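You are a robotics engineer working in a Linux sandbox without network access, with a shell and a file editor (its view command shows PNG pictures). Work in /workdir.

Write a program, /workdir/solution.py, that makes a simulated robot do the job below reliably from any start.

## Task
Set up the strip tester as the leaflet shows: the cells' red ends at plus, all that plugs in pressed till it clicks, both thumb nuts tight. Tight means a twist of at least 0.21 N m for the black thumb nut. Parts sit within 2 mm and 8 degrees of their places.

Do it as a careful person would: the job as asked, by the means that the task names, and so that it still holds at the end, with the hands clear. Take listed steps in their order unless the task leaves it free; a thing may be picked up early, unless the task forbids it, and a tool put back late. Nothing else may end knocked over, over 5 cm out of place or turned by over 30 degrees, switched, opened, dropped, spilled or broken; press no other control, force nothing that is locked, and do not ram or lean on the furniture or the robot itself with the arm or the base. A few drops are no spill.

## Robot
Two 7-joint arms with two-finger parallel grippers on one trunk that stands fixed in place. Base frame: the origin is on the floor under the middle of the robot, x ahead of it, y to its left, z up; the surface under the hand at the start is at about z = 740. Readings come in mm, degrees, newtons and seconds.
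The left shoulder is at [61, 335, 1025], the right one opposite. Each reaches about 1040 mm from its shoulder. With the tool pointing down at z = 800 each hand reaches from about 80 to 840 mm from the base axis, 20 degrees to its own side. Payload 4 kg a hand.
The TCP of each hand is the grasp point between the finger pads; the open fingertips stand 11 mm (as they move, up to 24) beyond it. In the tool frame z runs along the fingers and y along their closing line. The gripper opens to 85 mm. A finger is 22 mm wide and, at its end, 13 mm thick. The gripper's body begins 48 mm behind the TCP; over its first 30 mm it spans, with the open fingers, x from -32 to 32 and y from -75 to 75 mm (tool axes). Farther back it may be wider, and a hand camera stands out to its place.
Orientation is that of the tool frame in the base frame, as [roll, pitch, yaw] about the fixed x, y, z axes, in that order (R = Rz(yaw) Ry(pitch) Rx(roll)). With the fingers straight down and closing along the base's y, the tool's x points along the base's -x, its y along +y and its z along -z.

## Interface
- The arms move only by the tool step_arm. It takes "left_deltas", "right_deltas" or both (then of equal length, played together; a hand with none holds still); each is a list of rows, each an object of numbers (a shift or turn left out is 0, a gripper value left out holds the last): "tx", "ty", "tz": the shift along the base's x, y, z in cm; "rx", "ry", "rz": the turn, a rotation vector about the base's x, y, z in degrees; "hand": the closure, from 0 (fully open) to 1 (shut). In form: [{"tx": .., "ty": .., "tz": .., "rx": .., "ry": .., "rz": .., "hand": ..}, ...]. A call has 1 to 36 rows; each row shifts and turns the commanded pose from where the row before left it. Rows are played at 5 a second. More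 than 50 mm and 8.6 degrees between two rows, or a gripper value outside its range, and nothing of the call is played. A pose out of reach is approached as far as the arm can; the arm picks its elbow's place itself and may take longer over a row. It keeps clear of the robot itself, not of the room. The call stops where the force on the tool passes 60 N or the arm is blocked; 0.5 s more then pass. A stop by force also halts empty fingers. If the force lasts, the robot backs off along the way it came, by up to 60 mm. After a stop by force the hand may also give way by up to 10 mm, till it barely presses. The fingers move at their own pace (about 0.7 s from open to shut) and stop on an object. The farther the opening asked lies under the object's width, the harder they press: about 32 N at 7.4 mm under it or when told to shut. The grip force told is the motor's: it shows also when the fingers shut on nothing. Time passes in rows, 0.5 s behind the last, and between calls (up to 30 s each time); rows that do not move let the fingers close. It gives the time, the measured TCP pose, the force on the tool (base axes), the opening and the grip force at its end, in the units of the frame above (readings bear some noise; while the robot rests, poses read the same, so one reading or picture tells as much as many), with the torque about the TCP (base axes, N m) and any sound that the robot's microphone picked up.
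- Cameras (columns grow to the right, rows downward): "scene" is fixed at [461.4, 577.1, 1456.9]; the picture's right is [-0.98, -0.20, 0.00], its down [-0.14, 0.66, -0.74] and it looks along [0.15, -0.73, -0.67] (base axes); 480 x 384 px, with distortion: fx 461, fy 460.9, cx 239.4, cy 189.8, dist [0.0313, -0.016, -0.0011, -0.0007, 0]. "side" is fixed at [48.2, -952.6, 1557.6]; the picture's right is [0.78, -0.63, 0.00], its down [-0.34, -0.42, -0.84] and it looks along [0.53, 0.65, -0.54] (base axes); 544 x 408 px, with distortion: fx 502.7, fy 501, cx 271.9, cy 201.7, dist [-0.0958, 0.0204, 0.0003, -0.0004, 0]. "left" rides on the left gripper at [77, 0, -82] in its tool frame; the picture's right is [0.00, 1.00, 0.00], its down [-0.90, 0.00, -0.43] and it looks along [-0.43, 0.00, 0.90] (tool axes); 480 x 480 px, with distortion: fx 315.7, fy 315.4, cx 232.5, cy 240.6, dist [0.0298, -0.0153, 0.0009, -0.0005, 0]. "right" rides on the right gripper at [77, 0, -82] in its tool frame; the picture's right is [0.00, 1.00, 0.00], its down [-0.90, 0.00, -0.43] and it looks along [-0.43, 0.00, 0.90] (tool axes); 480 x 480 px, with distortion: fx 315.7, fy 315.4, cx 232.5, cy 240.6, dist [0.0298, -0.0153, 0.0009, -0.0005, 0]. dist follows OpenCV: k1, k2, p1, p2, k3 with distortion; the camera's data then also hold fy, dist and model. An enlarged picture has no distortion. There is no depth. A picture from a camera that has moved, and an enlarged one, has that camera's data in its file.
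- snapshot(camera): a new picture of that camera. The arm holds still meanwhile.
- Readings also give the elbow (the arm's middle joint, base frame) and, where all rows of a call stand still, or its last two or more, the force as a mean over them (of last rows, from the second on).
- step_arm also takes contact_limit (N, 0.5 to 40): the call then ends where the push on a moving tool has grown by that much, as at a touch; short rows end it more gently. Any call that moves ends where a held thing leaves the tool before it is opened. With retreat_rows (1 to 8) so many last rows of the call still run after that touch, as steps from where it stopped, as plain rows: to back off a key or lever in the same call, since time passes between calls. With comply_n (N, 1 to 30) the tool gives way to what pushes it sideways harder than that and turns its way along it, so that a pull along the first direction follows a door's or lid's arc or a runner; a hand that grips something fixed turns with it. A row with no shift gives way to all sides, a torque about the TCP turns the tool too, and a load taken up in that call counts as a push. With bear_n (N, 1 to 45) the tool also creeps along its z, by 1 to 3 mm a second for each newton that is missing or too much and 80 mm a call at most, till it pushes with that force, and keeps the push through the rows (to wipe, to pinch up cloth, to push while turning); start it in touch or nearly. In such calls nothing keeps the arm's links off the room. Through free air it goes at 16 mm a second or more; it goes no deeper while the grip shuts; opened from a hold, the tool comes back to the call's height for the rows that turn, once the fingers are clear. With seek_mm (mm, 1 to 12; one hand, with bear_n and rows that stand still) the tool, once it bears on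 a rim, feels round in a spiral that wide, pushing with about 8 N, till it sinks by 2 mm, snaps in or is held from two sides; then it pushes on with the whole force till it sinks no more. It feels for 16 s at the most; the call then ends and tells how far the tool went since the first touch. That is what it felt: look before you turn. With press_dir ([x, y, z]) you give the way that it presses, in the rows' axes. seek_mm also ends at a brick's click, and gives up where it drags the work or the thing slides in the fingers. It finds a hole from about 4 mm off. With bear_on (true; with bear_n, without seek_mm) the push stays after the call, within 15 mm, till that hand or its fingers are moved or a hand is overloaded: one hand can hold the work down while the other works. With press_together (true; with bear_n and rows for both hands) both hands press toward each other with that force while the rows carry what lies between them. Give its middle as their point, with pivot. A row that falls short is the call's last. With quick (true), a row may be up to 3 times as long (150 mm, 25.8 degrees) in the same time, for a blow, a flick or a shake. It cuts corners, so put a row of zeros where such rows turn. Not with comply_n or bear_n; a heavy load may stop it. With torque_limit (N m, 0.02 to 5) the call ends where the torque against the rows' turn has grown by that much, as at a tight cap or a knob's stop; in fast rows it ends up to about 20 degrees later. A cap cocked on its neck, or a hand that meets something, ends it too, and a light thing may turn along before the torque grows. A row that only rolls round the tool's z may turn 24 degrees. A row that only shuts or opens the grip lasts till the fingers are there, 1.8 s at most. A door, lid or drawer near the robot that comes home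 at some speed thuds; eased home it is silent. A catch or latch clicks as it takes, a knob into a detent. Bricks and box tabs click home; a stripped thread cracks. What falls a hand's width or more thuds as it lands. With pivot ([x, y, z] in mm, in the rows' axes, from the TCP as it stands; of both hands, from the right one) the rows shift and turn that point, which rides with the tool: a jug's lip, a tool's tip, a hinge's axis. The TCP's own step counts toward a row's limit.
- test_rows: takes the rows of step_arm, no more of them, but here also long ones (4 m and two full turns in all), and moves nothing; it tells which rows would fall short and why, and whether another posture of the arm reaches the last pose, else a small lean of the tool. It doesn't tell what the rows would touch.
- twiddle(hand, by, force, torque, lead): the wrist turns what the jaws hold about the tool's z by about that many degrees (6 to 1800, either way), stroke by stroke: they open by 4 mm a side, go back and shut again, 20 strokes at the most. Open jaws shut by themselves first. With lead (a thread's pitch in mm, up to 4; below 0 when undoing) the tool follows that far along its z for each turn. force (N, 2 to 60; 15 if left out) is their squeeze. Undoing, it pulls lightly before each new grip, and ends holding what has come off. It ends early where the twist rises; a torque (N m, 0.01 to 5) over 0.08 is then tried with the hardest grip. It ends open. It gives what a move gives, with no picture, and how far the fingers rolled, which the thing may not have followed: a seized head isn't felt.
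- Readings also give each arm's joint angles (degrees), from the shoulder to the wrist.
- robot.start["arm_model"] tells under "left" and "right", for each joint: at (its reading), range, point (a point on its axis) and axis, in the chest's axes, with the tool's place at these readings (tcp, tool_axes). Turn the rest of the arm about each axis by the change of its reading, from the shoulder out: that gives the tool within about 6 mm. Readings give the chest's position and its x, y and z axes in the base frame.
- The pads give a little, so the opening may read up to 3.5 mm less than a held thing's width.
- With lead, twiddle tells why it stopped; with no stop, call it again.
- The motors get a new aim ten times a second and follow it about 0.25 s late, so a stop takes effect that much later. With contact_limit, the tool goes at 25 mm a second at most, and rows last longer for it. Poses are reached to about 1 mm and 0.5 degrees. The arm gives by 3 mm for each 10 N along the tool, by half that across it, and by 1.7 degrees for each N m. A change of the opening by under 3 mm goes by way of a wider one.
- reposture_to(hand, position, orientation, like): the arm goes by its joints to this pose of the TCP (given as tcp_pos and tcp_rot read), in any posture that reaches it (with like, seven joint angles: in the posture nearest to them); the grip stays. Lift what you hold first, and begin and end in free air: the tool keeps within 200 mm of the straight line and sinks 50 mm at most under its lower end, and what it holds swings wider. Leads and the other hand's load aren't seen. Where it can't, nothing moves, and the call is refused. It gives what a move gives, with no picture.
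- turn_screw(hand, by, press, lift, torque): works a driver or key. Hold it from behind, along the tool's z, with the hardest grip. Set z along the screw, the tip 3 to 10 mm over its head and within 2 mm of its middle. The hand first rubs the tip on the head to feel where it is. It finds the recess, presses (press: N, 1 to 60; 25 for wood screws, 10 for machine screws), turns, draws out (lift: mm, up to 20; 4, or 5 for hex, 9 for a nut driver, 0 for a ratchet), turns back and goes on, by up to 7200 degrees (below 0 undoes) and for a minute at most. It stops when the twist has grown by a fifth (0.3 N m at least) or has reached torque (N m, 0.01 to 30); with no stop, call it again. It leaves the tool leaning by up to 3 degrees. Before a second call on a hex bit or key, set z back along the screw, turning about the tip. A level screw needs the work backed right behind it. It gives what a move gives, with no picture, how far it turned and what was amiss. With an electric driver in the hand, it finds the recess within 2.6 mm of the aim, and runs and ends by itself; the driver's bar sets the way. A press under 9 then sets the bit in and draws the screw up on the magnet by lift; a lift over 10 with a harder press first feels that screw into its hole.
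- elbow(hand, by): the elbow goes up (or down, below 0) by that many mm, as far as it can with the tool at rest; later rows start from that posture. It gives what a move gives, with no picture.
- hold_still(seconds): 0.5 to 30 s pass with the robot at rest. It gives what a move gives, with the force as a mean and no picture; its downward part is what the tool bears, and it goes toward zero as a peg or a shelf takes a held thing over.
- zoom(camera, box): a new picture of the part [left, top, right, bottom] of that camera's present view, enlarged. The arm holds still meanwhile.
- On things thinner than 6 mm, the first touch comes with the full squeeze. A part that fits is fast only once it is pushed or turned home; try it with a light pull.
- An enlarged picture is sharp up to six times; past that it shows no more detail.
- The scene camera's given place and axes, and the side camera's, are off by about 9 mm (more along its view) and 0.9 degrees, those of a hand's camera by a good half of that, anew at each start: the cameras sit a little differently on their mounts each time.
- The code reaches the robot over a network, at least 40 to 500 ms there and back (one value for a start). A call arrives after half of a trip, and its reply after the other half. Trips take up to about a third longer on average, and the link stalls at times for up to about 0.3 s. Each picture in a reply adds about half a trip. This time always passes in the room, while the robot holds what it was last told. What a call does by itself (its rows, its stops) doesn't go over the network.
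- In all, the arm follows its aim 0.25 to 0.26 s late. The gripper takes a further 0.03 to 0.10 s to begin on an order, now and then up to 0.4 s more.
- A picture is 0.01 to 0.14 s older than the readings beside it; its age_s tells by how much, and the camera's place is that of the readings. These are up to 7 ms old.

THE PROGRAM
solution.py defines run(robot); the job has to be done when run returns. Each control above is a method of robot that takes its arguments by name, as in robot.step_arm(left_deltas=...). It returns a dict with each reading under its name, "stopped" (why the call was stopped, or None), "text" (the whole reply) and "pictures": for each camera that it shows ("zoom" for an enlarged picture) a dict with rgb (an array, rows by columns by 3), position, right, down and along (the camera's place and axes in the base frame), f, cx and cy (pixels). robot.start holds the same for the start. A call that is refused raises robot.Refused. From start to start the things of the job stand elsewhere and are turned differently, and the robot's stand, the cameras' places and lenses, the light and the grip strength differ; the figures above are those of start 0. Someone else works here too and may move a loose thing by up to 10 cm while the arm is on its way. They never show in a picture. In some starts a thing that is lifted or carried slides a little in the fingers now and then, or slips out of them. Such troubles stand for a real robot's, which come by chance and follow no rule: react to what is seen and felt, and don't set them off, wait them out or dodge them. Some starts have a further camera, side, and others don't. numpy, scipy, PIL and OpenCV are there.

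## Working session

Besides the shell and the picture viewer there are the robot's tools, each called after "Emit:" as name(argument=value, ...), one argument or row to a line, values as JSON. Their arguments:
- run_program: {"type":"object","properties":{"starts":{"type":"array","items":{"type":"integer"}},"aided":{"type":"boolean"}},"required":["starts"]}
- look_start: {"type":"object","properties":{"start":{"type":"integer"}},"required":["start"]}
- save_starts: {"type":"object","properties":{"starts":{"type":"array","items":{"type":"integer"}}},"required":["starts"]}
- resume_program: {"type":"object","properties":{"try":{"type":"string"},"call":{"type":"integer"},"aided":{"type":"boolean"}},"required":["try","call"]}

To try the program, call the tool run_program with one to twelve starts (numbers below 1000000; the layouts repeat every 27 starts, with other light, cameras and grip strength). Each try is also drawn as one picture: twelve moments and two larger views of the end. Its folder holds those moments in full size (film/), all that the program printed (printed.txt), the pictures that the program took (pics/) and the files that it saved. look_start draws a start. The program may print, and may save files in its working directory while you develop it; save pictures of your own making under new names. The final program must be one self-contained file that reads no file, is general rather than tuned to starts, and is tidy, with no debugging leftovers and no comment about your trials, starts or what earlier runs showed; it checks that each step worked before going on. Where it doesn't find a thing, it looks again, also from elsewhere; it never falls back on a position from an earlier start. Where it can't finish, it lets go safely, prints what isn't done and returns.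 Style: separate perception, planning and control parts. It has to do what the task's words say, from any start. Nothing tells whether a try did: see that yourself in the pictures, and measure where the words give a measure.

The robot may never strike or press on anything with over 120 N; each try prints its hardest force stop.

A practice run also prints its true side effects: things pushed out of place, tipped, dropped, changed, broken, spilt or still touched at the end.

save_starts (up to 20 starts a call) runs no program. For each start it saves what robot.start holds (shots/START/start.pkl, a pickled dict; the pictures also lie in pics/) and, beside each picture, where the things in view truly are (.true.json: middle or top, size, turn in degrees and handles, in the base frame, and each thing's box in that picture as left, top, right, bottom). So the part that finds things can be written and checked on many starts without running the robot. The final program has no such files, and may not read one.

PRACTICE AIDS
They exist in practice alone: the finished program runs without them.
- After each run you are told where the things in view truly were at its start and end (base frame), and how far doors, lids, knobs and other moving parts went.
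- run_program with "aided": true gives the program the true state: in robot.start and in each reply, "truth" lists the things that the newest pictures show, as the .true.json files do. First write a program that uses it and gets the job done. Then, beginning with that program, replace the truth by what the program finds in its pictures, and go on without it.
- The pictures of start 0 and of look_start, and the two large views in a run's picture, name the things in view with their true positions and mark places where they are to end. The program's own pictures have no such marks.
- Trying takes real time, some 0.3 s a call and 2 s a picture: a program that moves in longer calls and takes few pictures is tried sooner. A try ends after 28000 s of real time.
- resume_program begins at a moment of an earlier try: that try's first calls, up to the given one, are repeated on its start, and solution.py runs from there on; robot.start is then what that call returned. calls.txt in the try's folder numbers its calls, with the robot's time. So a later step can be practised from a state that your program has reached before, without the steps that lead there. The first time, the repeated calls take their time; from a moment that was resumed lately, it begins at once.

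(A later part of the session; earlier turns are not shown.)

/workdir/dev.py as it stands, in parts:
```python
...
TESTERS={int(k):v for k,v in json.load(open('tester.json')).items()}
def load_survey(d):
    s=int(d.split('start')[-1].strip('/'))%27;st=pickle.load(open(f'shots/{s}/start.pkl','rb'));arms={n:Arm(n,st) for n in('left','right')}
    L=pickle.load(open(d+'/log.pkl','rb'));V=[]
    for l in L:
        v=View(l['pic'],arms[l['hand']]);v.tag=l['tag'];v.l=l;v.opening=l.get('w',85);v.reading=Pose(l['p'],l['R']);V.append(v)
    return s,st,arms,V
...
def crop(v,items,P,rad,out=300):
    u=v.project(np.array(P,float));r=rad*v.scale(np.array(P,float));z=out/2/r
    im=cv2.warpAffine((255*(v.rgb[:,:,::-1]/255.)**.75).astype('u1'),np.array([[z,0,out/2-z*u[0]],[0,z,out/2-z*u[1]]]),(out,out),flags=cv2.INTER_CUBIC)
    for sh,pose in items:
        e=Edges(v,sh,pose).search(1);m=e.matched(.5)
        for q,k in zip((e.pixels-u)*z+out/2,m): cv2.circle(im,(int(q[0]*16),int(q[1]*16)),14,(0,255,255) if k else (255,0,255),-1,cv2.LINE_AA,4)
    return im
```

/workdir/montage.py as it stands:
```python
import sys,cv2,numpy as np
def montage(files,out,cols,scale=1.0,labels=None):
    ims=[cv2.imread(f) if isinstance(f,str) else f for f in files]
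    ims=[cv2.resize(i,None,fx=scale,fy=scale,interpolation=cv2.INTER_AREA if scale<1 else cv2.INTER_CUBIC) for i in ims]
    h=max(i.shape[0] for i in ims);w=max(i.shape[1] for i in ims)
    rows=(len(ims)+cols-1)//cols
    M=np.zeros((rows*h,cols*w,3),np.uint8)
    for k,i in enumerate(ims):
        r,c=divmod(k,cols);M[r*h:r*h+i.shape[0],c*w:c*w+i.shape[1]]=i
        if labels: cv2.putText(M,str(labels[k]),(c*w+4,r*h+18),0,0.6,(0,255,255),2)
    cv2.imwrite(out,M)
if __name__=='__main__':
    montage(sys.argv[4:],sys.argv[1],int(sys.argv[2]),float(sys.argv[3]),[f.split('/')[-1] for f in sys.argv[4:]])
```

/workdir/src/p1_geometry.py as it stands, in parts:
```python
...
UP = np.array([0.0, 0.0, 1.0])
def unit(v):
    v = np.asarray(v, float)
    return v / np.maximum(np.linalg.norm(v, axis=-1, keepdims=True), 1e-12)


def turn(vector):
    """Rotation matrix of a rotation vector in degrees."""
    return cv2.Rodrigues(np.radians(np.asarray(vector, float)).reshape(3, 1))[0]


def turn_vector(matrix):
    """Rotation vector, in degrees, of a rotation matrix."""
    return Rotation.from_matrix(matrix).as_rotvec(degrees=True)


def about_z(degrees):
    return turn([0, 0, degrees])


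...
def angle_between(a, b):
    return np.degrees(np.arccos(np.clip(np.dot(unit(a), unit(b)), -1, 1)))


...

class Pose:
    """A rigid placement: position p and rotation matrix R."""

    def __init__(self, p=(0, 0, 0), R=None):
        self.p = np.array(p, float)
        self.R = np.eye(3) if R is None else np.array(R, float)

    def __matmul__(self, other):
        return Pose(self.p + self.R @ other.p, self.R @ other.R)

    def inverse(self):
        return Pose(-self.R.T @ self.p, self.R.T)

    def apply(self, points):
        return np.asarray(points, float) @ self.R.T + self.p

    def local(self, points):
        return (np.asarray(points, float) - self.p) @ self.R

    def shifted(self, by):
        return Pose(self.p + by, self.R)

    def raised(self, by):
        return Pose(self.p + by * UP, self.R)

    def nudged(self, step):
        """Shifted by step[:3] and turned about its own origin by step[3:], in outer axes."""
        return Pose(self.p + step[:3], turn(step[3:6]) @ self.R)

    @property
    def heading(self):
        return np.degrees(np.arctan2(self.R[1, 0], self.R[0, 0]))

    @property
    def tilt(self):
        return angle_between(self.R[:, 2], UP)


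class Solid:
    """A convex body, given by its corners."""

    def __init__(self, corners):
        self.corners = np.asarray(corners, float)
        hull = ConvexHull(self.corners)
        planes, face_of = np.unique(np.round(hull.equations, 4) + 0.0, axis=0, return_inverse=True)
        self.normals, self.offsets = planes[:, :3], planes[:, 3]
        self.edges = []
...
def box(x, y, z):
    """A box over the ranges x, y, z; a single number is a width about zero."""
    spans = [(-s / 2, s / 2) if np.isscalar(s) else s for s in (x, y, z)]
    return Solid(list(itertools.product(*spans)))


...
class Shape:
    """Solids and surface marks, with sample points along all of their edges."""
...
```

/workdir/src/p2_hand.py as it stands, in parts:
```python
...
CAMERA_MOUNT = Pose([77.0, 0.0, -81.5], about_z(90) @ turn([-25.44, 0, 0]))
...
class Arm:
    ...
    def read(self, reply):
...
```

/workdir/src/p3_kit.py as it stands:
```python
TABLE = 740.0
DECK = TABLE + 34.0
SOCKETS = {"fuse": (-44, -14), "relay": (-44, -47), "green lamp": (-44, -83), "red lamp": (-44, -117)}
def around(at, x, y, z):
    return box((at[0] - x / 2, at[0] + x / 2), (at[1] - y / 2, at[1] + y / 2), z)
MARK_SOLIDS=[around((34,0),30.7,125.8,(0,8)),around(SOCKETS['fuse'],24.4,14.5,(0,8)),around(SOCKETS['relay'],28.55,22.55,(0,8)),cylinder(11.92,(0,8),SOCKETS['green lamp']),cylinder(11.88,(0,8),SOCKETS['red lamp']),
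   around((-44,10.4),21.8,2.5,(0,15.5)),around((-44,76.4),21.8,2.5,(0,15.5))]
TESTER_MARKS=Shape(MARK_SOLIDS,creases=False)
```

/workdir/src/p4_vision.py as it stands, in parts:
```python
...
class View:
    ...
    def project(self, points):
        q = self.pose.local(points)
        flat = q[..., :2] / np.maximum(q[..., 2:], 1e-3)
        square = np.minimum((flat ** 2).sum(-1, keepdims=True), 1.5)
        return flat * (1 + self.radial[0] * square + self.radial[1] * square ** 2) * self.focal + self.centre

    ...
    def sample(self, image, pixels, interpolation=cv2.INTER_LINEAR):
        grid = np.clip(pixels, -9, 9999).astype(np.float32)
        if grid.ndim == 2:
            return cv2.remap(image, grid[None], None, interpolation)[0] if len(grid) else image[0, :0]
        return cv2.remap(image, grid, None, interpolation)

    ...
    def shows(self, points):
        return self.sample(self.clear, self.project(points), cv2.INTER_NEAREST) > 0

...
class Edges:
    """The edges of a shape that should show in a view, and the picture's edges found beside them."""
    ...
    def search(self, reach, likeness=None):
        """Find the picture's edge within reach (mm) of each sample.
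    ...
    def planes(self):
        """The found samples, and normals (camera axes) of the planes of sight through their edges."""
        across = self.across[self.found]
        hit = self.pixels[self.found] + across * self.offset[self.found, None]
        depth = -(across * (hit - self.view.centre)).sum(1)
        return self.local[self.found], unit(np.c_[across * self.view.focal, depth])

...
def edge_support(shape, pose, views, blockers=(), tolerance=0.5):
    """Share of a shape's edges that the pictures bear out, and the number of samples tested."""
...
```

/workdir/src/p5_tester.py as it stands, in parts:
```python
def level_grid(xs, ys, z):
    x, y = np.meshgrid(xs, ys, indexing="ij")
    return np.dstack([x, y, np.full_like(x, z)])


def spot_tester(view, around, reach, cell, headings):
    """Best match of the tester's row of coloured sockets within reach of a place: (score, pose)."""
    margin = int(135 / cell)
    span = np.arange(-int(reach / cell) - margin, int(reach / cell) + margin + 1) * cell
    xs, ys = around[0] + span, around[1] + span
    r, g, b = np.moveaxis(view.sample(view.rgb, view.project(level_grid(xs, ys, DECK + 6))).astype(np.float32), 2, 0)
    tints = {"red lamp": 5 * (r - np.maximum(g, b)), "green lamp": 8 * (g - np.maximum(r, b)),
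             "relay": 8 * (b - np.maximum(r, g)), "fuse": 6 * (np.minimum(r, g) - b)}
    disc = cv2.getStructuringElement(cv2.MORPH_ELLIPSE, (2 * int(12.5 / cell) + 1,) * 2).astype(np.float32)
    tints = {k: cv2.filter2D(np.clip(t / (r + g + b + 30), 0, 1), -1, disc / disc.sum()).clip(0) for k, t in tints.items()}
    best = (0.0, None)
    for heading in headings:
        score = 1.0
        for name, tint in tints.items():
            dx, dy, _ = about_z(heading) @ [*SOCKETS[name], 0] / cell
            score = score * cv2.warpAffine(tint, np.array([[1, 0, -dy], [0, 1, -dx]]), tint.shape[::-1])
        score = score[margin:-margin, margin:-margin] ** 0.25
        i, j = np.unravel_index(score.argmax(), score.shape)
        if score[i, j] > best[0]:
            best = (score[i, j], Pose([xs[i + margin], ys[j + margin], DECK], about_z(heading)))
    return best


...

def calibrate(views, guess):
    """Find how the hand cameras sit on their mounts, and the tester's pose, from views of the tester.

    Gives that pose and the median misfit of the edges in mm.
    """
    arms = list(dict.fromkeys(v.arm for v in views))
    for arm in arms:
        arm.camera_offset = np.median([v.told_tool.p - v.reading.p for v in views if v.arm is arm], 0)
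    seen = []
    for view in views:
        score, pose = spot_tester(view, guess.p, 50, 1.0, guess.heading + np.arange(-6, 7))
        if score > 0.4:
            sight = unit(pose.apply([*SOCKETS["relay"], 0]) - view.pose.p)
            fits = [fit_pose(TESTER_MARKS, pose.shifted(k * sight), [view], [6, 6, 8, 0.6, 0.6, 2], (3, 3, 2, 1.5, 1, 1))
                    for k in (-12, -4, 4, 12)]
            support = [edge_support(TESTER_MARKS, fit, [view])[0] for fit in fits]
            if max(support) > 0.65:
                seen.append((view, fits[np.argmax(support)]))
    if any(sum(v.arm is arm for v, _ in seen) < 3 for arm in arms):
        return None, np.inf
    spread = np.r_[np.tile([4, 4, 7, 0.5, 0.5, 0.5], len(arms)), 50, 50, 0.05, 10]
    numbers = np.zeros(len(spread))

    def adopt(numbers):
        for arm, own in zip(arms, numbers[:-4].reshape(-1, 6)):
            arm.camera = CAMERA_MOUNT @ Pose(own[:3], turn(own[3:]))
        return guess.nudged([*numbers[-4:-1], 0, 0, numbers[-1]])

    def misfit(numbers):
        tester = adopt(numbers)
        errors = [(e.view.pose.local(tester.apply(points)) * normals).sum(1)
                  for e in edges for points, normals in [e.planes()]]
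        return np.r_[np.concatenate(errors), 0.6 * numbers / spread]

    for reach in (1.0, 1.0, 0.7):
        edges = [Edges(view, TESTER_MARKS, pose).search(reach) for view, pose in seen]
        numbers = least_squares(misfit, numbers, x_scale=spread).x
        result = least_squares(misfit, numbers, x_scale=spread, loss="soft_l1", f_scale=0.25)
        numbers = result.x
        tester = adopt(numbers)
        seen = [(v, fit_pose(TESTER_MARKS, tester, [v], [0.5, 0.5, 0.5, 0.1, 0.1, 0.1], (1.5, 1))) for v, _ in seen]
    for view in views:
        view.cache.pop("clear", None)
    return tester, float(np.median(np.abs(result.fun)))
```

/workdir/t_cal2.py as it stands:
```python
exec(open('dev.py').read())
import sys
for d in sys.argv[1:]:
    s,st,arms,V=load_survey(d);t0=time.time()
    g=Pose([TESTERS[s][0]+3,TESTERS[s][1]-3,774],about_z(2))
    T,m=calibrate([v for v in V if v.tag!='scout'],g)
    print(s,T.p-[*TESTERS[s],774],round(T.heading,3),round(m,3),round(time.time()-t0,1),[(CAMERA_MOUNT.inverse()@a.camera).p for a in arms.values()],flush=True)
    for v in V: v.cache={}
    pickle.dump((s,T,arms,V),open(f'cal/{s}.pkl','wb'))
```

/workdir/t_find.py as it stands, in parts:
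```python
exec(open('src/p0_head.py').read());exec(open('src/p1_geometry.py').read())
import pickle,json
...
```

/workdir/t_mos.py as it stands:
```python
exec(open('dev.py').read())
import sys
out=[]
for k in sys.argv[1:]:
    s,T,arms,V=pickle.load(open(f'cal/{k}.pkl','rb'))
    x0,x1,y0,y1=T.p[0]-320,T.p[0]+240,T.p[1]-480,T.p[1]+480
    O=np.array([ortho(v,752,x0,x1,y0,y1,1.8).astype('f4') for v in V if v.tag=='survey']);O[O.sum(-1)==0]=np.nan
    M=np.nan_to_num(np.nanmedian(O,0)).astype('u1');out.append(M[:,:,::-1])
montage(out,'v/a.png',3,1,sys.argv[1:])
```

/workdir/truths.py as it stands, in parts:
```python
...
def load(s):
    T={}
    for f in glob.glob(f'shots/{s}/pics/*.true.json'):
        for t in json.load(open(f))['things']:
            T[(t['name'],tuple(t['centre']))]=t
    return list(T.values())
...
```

View /workdir/v/a.png

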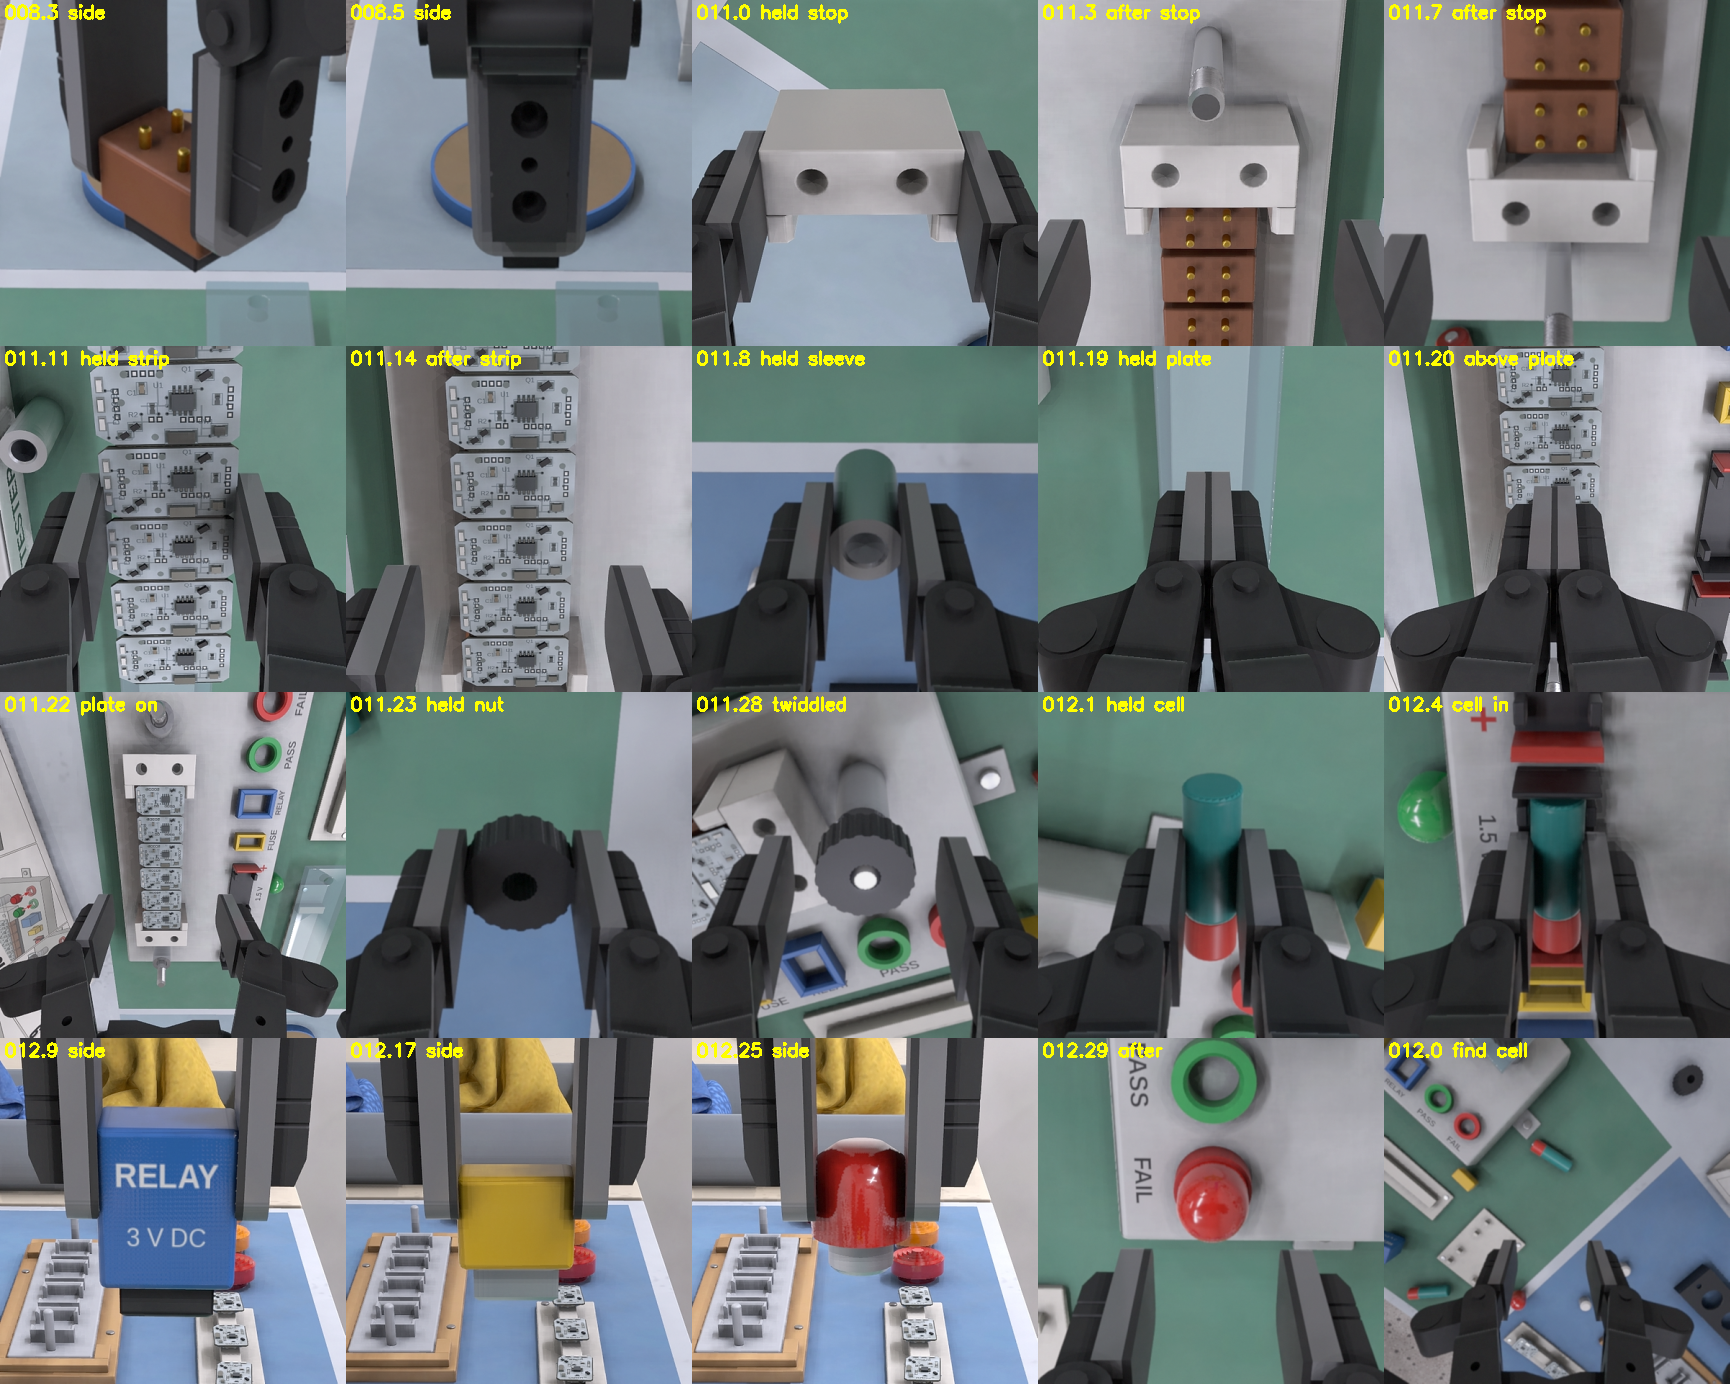

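```bash
cd /workdir && ls runs/004_start0/pics/*.png | xargs -n1 basename | tr '\n' ' '; python3 montage.py v/a.png 6 0.5 runs/004_start0/pics/*zoom*.png
```

```text
000_left.png 000_right.png 000_scene.png 000_side.png 002_right.png 003_zoom.png 004_zoom.png 005_zoom.png 006_zoom.png 007_zoom.png 008_zoom.png 009_zoom.png 010_zoom.png 011_zoom.png 012_zoom.png 014_zoom.png 015_zoom.png 
```

View /workdir/v/a.png

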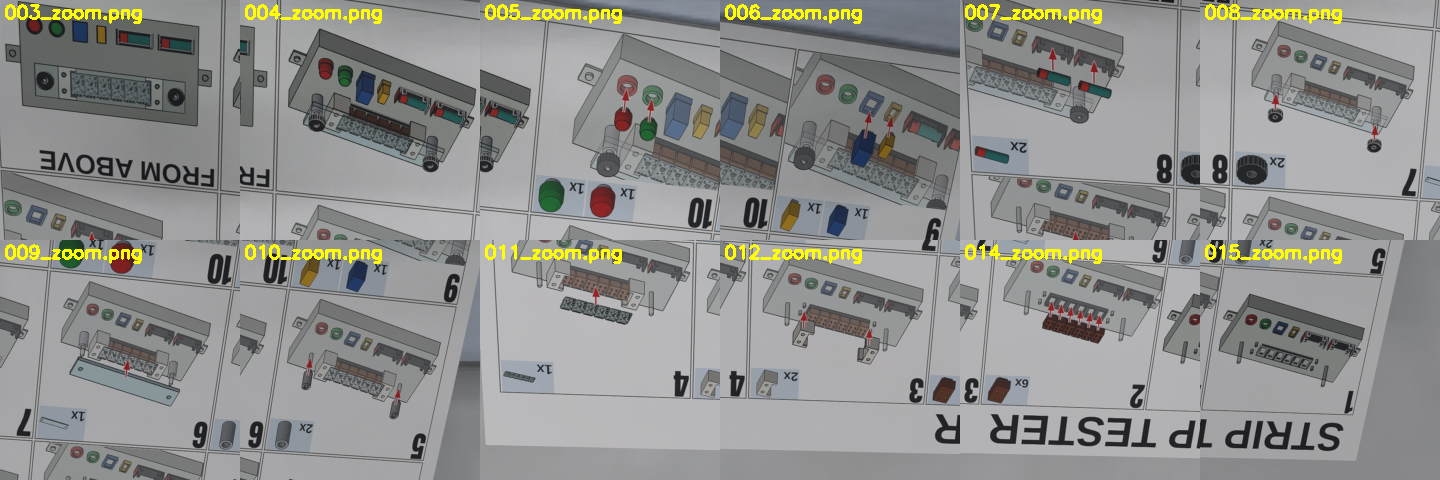

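```bash
cd /workdir && python3 - <<'E'
import cv2,pickle,numpy as np
from montage import montage
a=cv2.imread('runs/004_start0/pics/003_zoom.png')[110:230,110:330][::-1,::-1]
a=cv2.resize(np.clip(a*1.8,0,255).astype('u1'),None,fx=5,fy=5,interpolation=cv2.INTER_CUBIC)
L=pickle.load(open('runs/011_start4/log.pkl','rb'));b=np.rot90(L[22]['pic']['rgb'][60:380,130:400,::-1],-1)
b=cv2.resize(np.ascontiguousarray(b),None,fx=3.3,fy=3.3,interpolation=cv2.INTER_CUBIC)[350:850]
montage([a,b],'v/a.png',1)
E
```

```text
(no output)
```

View /workdir/v/a.png

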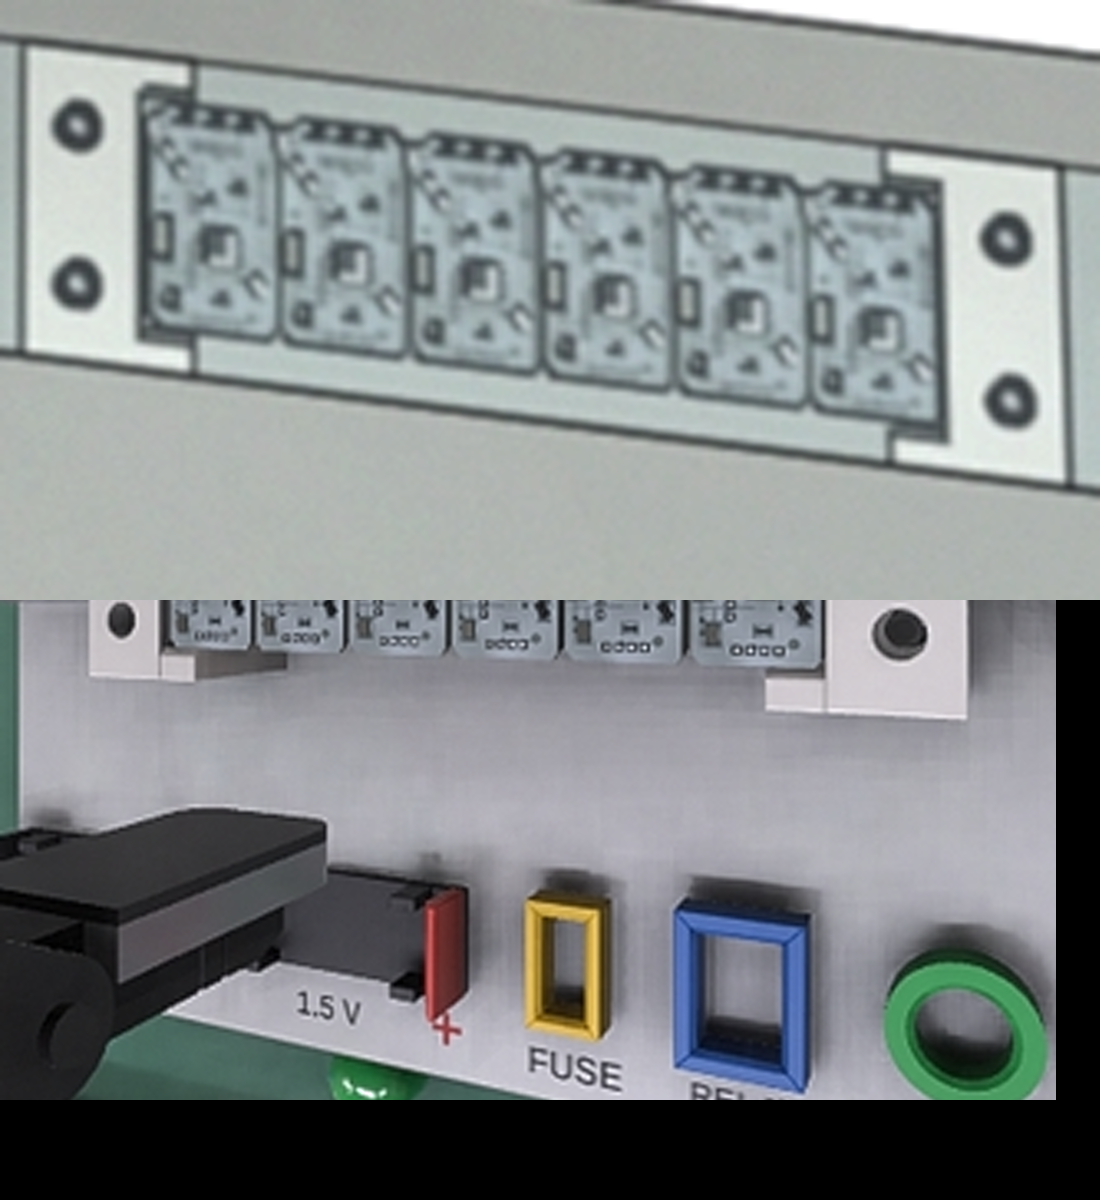

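```bash
cd /workdir && python3 - <<'E'
s=open('src/p1_geometry.py').read()
a=s.index('class Pose:');b=s.index('class Solid:')
s=s[:a]+'''class Pose:
    """A rigid placement, or an array of them: position p and rotation matrix R."""

    def __init__(self, p=(0, 0, 0), R=None):
        self.p = np.array(p, float)
        self.R = np.eye(3) if R is None else np.array(R, float)

    @staticmethod
    def stack(poses):
        return Pose([pose.p for pose in poses], [pose.R for pose in poses])

    def __getitem__(self, index):
        return Pose(self.p[index], self.R[index])

    def __matmul__(self, other):
        return Pose(self.p + (self.R @ other.p[..., None])[..., 0], self.R @ other.R)

    def inverse(self):
        back = np.swapaxes(self.R, -1, -2)
        return Pose(-(back @ self.p[..., None])[..., 0], back)

    def apply(self, points):
        turned = np.asarray(points, float) @ np.swapaxes(self.R, -1, -2)
        return turned + (self.p[:, None] if self.p.ndim > 1 and turned.ndim > 2 else self.p)

    def local(self, points):
        return (np.asarray(points, float) - self.p) @ self.R

    def shifted(self, by):
        return Pose(self.p + by, self.R)

    def raised(self, by):
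        return Pose(self.p + by * UP, self.R)

    def nudged(self, step):
        """Shifted by step[:3] and turned about its own origin by step[3:], in outer axes."""
        return Pose(self.p + step[:3], turn(step[3:6]) @ self.R)

    def swung(self, rotation, point):
        """Turned by a rotation matrix about a point."""
        return Pose(point + (rotation @ (self.p - point)[..., None])[..., 0], rotation @ self.R)

    def gap(self, other):
        """Distance and angle to another pose."""
        return np.linalg.norm(self.p - other.p), np.linalg.norm(turn_vector(self.R @ other.R.T))

    @property
    def heading(self):
        return np.degrees(np.arctan2(self.R[1, 0], self.R[0, 0]))

    @property
    def tilt(self):
        return angle_between(self.R[..., 2], UP)


'''+s[b:]
s=s.replace("np.clip(np.dot(unit(a), unit(b)), -1, 1)","np.clip((unit(a) * unit(b)).sum(-1), -1, 1)")
open('src/p1_geometry.py','w').write(s)

s=open('src/p5_tester.py').read()
s=s[:s.index('def calibrate')]+'''def calibrate(views, guess):
    """Find how the hand cameras sit on their mounts, and the tester's pose, from views of the tester.

    Gives that pose, or None where the tester's edges do not fit the pictures.
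    """
    arms = list(dict.fromkeys(v.arm for v in views))
    for arm in arms:
        arm.camera = CAMERA_MOUNT
        arm.camera_offset = np.median([v.told_tool.p - v.reading.p for v in views if v.arm is arm], 0)
    spread = np.r_[np.tile([4, 4, 7, 0.5, 0.5, 0.5], len(arms)), 50, 50, 10]
    moved, tester = np.zeros(len(spread)), guess

    def adjust(sightings, noise):
        nonlocal moved, tester
        for round_ in range(6):
            slopes, errors = [], []
            for view, points, normals in sightings:
                world, outward = tester.apply(points), normals @ view.pose.R.T
                seen, first = view.pose.local(world), 6 * arms.index(view.arm)
                slope = np.zeros((len(points), len(spread)))
                slope[:, first:first + 6] = -np.c_[normals, np.radians(np.cross(seen, normals))]
                slope[:, -3:] = np.c_[outward[:, :2], np.radians(np.cross(world - tester.p, outward)[:, 2])]
                slopes.append(slope)
                errors.append((seen * normals).sum(1))
            slope, error = np.vstack(slopes), np.concatenate(errors)
            weight = 1 / (1 + (error / max(noise, 1.5 * np.median(np.abs(error)))) ** 2) ** 2 / noise ** 2
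            step = -np.linalg.solve(slope.T @ (slope * weight[:, None]) + np.diag(spread ** -2),
                                    slope.T @ (weight * error) + moved * spread ** -2)
            moved, tester = moved + step, tester.nudged([*step[-3:-1], 0, 0, 0, step[-1]])
            for arm, own in zip(arms, moved[:-3].reshape(-1, 6)):
                arm.camera = CAMERA_MOUNT @ Pose(own[:3], turn(own[3:]))

    sockets, sightings = np.array([[*SOCKETS[name], 6] for name in ("fuse", "red lamp")]), []
    for view in views:
        score, pose = spot_tester(view, guess.p, 50, 1.0, guess.heading + np.arange(-6, 7, 1.5))
        if score > 0.4 and view.shows(pose.apply(sockets)).all():
            rays = view.pose.local(pose.apply(sockets))
            sightings += [(view, sockets, unit(np.cross(rays, axis))) for axis in np.eye(3)[:2]]
    if any(sum(view.arm is arm for view, _, _ in sightings) < 4 for arm in arms):
        return None
    adjust(sightings, 1.2)
    for reach in (4, 3, 2, 1.5, 1, 1):
        adjust([(v, *Edges(v, TESTER_MARKS, tester).search(reach).planes()) for v in views], 0.35 * reach)
    for view in views:
        view.cache.pop("clear", None)
    support = [edge_support(TESTER_MARKS, tester, [v for v in views if v.arm is arm])[0] for arm in arms]
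    calibrate.support = support
    return tester if min(support) > 0.3 else None
'''
open('src/p5_tester.py','w').write(s)
s=open('src/p3_kit.py').read()
s=s.replace("TESTER_MARKS=Shape(MARK_SOLIDS,","TESTER_MARKS=Shape(MARK_SOLIDS+[box(148,276,(-34,0))],")
open('src/p3_kit.py','w').write(s)
s=open('t_cal2.py').read()
s=s.replace("T,m=calibrate","T=calibrate").replace("round(m,3)","np.array(calibrate.support)")
open('t_cal2.py','w').write(s)
E
export OMP_NUM_THREADS=1 OPENBLAS_NUM_THREADS=1; python3 t_cal2.py runs/014_start2? runs/014_start3[0-2] > /tmp/a & python3 t_cal2.py runs/014_start3[4-9] runs/013_start33; wait; cat /tmp/a
```

```text
7 [ 0.01 -0.25  0.  ] -0.039 [0.85 0.84] 3.8 [array([-1.45, -1.73, -1.83]), array([-0.33,  1.61, -3.46])]
8 [0.21 0.12 0.  ] -0.012 [0.82 0.81] 3.0 [array([ 0.1 , -1.81, -2.24]), array([-1.15,  2.21, 10.48])]
9 [ 0.24 -0.02  0.  ] -0.011 [0.78 0.84] 3.4 [array([-0.29, -4.76,  0.3 ]), array([1.37, 1.23, 0.36])]
10 [0.21 0.29 0.  ] -0.013 [0.78 0.84] 3.3 [array([ 0.54, -1.56,  4.88]), array([-3.38,  3.87,  2.8 ])]
11 [0.44 0.22 0.  ] 0.042 [0.78 0.84] 3.3 [array([-6.18,  1.69, -3.64]), array([-1.99, -2.46, -5.  ])]
12 [0.13 0.09 0.  ] 0.0 [0.83 0.84] 3.3 [array([0.08, 2.85, 1.59]), array([-0.71, -0.43, -0.12])]
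0 [-0.    0.35  0.  ] -0.015 [0.78 0.85] 3.7 [array([-2.12,  4.79, -6.51]), array([-2.18,  4.65,  1.07])]
1 [0.1  0.01 0.  ] 0.002 [0.84 0.81] 3.2 [array([-3.73,  1.87,  4.34]), array([1.71, 3.14, 6.11])]
2 [ 0.54 -0.14  0.  ] 0.022 [0.79 0.82] 3.2 [array([ 3.24, -1.94, -3.38]), array([ 3.13,  2.93, 12.69])]
3 [-0.03  0.06  0.  ] 0.005 [0.46 0.87] 3.3 [array([ 4.56, -1.18, 11.89]), array([2.38, 0.85, 4.26])]
4 [-0.2   0.28  0.  ] 0.01 [0.82 0.82] 3.7 [array([-0.87,  4.14, -4.25]), array([ 0.17,  3.45, -4.99])]
5 [0.08 0.25 0.  ] -0.007 [0.85 0.84] 3.3 [array([-0.21,  4.04, -9.38]), array([-2.07, -5.44, -1.75])]Traceback (most recent call last):
  File "/workdir/t_cal2.py", line 7, in <module>
    print(s,T.p-[*TESTERS[s],774],round(T.heading,3),np.array(calibrate.support),round(time.time()-t0,1),[(CAMERA_MOUNT.inverse()@a.camera).p for a in arms.values()],flush=True)
            ^^^
AttributeError: 'NoneType' object has no attribute 'p'
```

```bash
cd /workdir && sed -i 's/    calibrate.support = support/    calibrate.support = support; calibrate.tester = tester/' src/p5_tester.py && cat > t_cal3.py <<'E'
exec(open('dev.py').read())
o=[]
for d in ['runs/014_start30','runs/013_start33']:
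    s,st,arms,V=load_survey(d);V=[v for v in V if v.tag!='scout']
    g=Pose([TESTERS[s][0]+3,TESTERS[s][1]-3,774],about_z(2))
    calibrate(V,g);T=calibrate.tester;print(T.p,T.heading,calibrate.support)
    for v in V:
        sc,p=spot_tester(v,g.p,50,1.,np.arange(-6,7,1.5));print(v.arm.name,v.tag,round(edge_support(TESTER_MARKS,T,[v])[0],2),round(sc,2),p and p.p-T.p,p and p.heading,v.told_tool.p-v.reading.p,turn_vector(v.told_tool.R@v.reading.R.T))
    for v in V[:7] if s==3 else V[7:]:o.append(crop(v,[(TESTER_MARKS,T)],T.p,170,400))
montage(o,'v/a.png',4)
E
python3 t_cal3.py
```

```text
[624.97 -39.94 774.  ] 0.0054195486070224164 [np.float64(0.46402724563644104), np.float64(0.8688040912667191)]
left survey 0.64 0.0 None None [ 0.06  0.78 -0.24] [ 0.07 -0.08 -0.08]
left survey 0.4 0.0 [-28.97  41.94   0.  ] -6.000000000000001 [ 0.2   0.96 -0.32] [-0.04 -0.03 -0.02]
left survey 0.28 0.6 [ 2.03 -2.06  0.  ] 0.0 [ 0.15  0.89 -0.22] [ 0.01  0.03 -0.03]
left cal 0.51 0.55 [ 0.03 -0.06  0.  ] 0.0 [-0.29  1.08 -0.54] [0.04 0.   0.01]
left survey 0.53 0.67 [1.03 1.94 0.  ] 0.0 [-0.17  0.57 -0.44] [0.07 0.07 0.02]
left survey 0.61 0.0 [52.03 24.94  0.  ] 6.000000000000001 [-0.18  0.47 -0.53] [0.07 0.08 0.01]
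left survey 0.33 0.0 None None [ 0.01  0.52 -0.53] [0.05 0.09 0.03]
right survey 0.84 0.0 [-3.97 -4.06  0.  ] 0.0 [-0.65 -1.56 -1.19] [ 0.03 -0.05  0.02]
right survey 0.92 0.75 [ 0.03 -0.06  0.  ] 0.0 [-0.52 -1.36 -0.93] [ 0.08 -0.04  0.05]
right survey 0.85 0.7 [ 0.03 -0.06  0.  ] 0.0 [-0.44 -1.43 -0.66] [ 0.06 -0.11  0.05]
right cal 0.9 0.7 [ 0.03 -0.06  0.  ] 0.0 [-0.94 -1.28 -0.71] [-0.04  0.05  0.01]
right survey 0.89 0.62 [ 0.03 -0.06  0.  ] 0.0 [-0.8  -1.4  -0.85] [-0.06  0.1   0.05]
right survey 0.78 0.7 [ 0.03 -0.06  0.  ] 0.0 [-0.9  -1.14 -0.94] [0.05 0.03 0.07]
right survey 0.89 0.0 [ 41.03 -53.06   0.  ] 4.5 [-0.87 -1.09 -1.45] [-0.07  0.09 -0.02]
[624.97 -39.94 774.  ] 0.0054195486070224164 [np.float64(0.46402724563644104), np.float64(0.8688040912667191)]
left survey 0.09 0.0 None None [ 0.38  0.02 -0.37] [0.01 0.03 0.04]
left survey 0.18 0.0 [-174.97  -53.06    0.  ] -6.000000000000001 [ 0.42  0.34 -0.5 ] [ 0.03 -0.04 -0.02]
left survey 0.19 0.52 [-146.97  -94.06    0.  ] -3.0000000000000004 [ 0.51  0.34 -0.52] [ 0.04 -0.02 -0.03]
left cal 0.04 0.52 [-153.97  -95.06    0.  ] 0.0 [ 0.29  0.24 -0.35] [-0.01 -0.01  0.04]
left survey 0.2 0.63 [-153.97 -101.06    0.  ] 0.0 [-0.18 -0.04 -0.09] [ 0.05  0.07 -0.02]
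left survey 0.24 0.0 [-163.97  -67.06    0.  ] 1.5000000000000002 [ 0.46 -0.15 -0.17] [0.02 0.11 0.04]
left survey 0.19 0.0 None None [ 0.19  0.48 -0.41] [0.07 0.13 0.04]
right survey 0.0 0.0 [-196.97 -153.06    0.  ] 0.0 [-0.57  0.68 -0.4 ] [-0.06  0.03  0.01]
right survey 0.13 0.73 [-153.97  -97.06    0.  ] 0.0 [-0.31  0.66 -0.88] [0.03 0.02 0.06]
right survey 0.27 0.69 [-154.97 -100.06    0.  ] 0.0 [-0.54  0.33 -0.47] [ 0.   -0.05  0.01]
right cal 0.03 0.7 [-153.97  -95.06    0.  ] 0.0 [-0.55  0.71 -0.52] [-0.01  0.01  0.05]
right survey 0.08 0.6 [-146.97  -96.06    0.  ] 0.0 [-1.26  0.51 -0.76] [-0.04  0.04 -0.01]
right survey 0.06 0.67 [-146.97  -92.06    0.  ] 0.0 [-0.86  0.78 -0.75] [-0.03  0.06  0.02]
right survey 0.0 0.0 [-120.97 -153.06    0.  ] 6.000000000000001 [-0.85  0.73 -0.84] [-0.05  0.06 -0.06]
```

View /workdir/v/a.png

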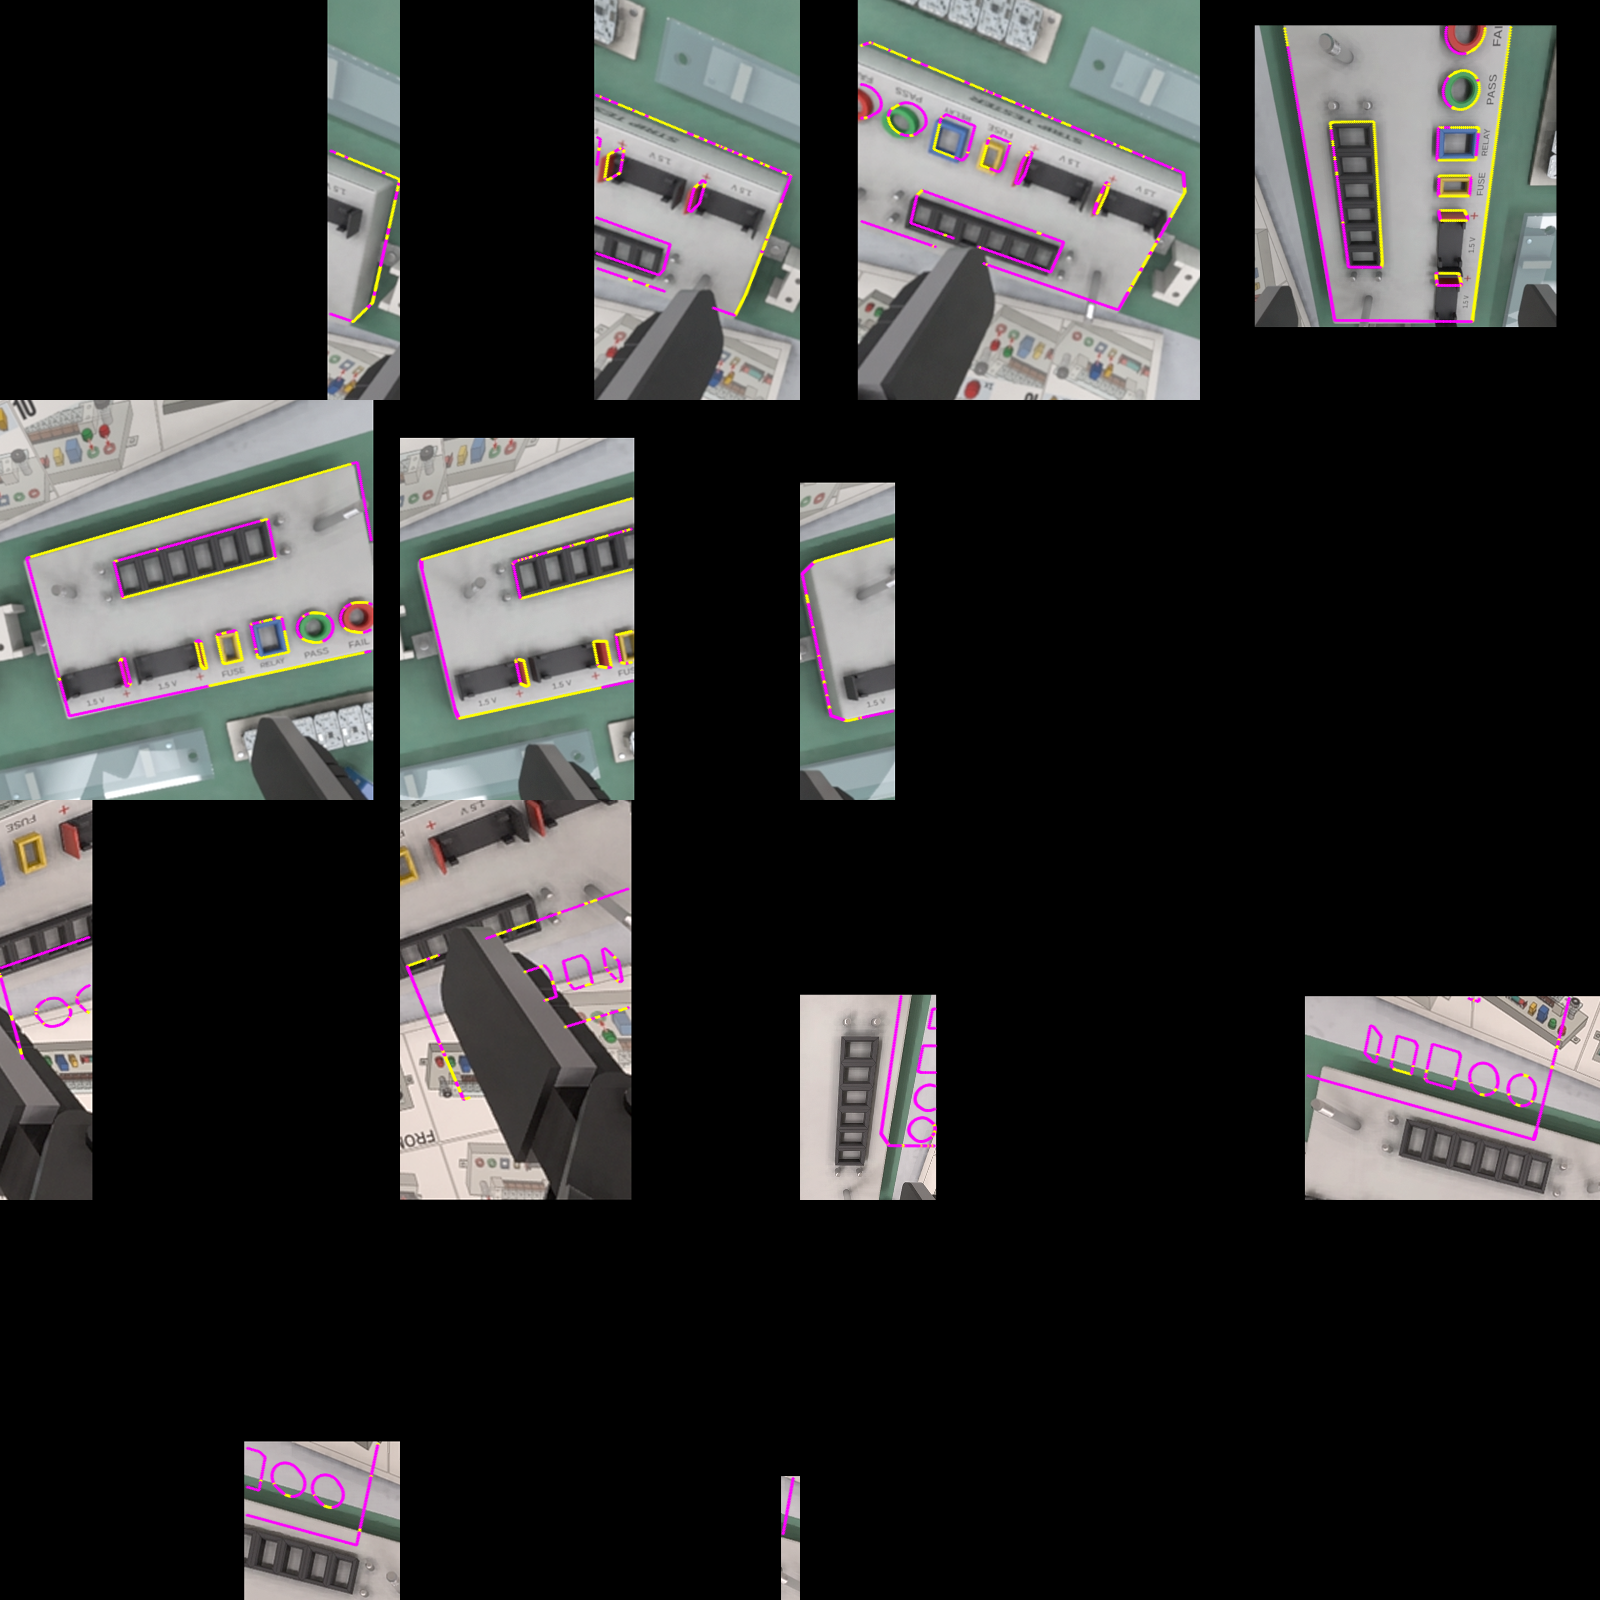

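```bash
cd /workdir && python3 - <<'E'
s=open('src/p5_tester.py').read()
a=s.index('def spot_tester');b=s.index('    best = (0.0, None)')
s=s[:a]+'''def socket_tint(view, name, points):
    """How much the picture has the colour of a socket at these points, from 0 to 1."""
    r, g, b = np.moveaxis(view.sample(view.rgb, view.project(points)).astype(np.float32), -1, 0)
    tint = {"red lamp": 5 * (r - np.maximum(g, b)), "green lamp": 8 * (g - np.maximum(r, b)),
            "relay": 8 * (b - np.maximum(r, g)), "fuse": 6 * (np.minimum(r, g) - b)}[name]
    return np.clip(tint / (r + g + b + 30), 0, 1)


def spot_socket(view, name, near):
    """The middle of a socket that the view shows whole near a point, or None."""
    span = np.arange(-32.0, 33.0)
    grid = level_grid(near[0] + span, near[1] + span, near[2])
    tint = socket_tint(view, name, grid)
    blob = cv2.GaussianBlur(tint, (0, 0), 9)[14:-14, 14:-14]
    peak = grid[14:-14, 14:-14][np.unravel_index(blob.argmax(), blob.shape)]
    around = np.linalg.norm(grid - peak, axis=2) < 20
    mask = (around & (tint > 0.6)).astype(np.uint8)
    if mask.sum() < 100 or not view.shows(grid[around]).all():
        return None
    return grid[tuple(np.round(cv2.minAreaRect(np.argwhere(mask))[0]).astype(int))]


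def spot_tester(view, around, reach, cell, headings):
    """Best match of the tester's row of coloured sockets within reach of a place: (score, pose)."""
    margin = int(135 / cell)
    span = np.arange(-int(reach / cell) - margin, int(reach / cell) + margin + 1) * cell
    xs, ys = around[0] + span, around[1] + span
    grid = level_grid(xs, ys, DECK + 6)
    disc = cv2.getStructuringElement(cv2.MORPH_ELLIPSE, (2 * int(12.5 / cell) + 1,) * 2).astype(np.float32)
    tints = {name: cv2.filter2D(socket_tint(view, name, grid), -1, disc / disc.sum()).clip(0) for name in SOCKETS}
'''+s[b:]
a=s.index("    sockets, sightings =");b=s.index("    adjust(sightings, 1.2)")
s=s[:a]+'''    sightings = []
    for view, name in itertools.product(views, SOCKETS):
        socket = np.array([[*SOCKETS[name], 4]])
        spot = spot_socket(view, name, guess.apply(socket[0]))
        if spot is not None:
            sightings += [(view, socket, unit(np.cross(view.pose.local([spot]), axis))) for axis in np.eye(3)[:2]]
    if any(sum(view.arm is arm for view, _, _ in sightings) < 10 for arm in arms):
        return None
'''+s[b:]
s=s.replace("calibrate.tester = tester","calibrate.n=len(sightings)")
open('src/p5_tester.py','w').write(s)
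s=open('t_cal2.py').read()
s=s.replace("np.array(calibrate.support)","np.array(calibrate.support),calibrate.n")
open('t_cal2.py','w').write(s)
E
export OMP_NUM_THREADS=1 OPENBLAS_NUM_THREADS=1; python3 t_cal2.py runs/014_start2? runs/014_start3[0-2] > /tmp/a & python3 t_cal2.py runs/014_start3[4-9] runs/013_start33; wait; cat /tmp/a;python3 t_mos.py 0 1 2 3 4 5 6 7 8 9 10 12 2>/dev/null
```

```text
7 [ 0.01 -0.25  0.  ] -0.039 [0.85 0.84] 62 1.8 [array([-1.44, -1.74, -1.83]), array([-0.33,  1.61, -3.46])]
8 [0.21 0.12 0.  ] -0.011 [0.82 0.81] 56 1.8 [array([ 0.11, -1.81, -2.24]), array([-1.15,  2.21, 10.48])]
9 [ 0.24 -0.02  0.  ] -0.011 [0.78 0.84] 58 1.5 [array([-0.29, -4.75,  0.3 ]), array([1.37, 1.22, 0.36])]
10 [0.21 0.29 0.  ] -0.013 [0.78 0.84] 60 1.8 [array([ 0.54, -1.54,  4.88]), array([-3.37,  3.87,  2.8 ])]
11 [0.44 0.23 0.  ] 0.042 [0.78 0.84] 62 1.9 [array([-6.19,  1.74, -3.65]), array([-1.99, -2.48, -5.01])]
12 [0.13 0.09 0.  ] 0.0 [0.83 0.84] 60 1.8 [array([0.09, 2.85, 1.59]), array([-0.71, -0.43, -0.12])]
6 [-0.23 -0.2   0.  ] -0.046 [0.8  0.81] 62 1.8 [array([-3.86, -4.5 , -3.15]), array([ 1.95,  6.13, 12.03])]
0 [-0.    0.35  0.  ] -0.015 [0.78 0.85] 62 1.7 [array([-2.13,  4.8 , -6.51]), array([-2.18,  4.64,  1.07])]
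1 [0.1  0.01 0.  ] 0.002 [0.84 0.81] 58 1.6 [array([-3.73,  1.87,  4.34]), array([1.71, 3.14, 6.11])]
2 [ 0.54 -0.14  0.  ] 0.023 [0.79 0.82] 58 1.6 [array([ 3.24, -1.95, -3.38]), array([ 3.13,  2.93, 12.69])]
3 [0.08 0.02 0.  ] -0.039 [0.79 0.86] 58 1.6 [array([ 0.38,  0.76, 13.86]), array([2.55, 0.87, 4.26])]
4 [-0.2   0.28  0.  ] 0.009 [0.82 0.82] 62 1.9 [array([-0.86,  4.16, -4.25]), array([ 0.17,  3.45, -5.  ])]
5 [0.08 0.25 0.  ] -0.007 [0.85 0.84] 64 1.7 [array([-0.22,  4.04, -9.38]), array([-2.06, -5.45, -1.75])]
```

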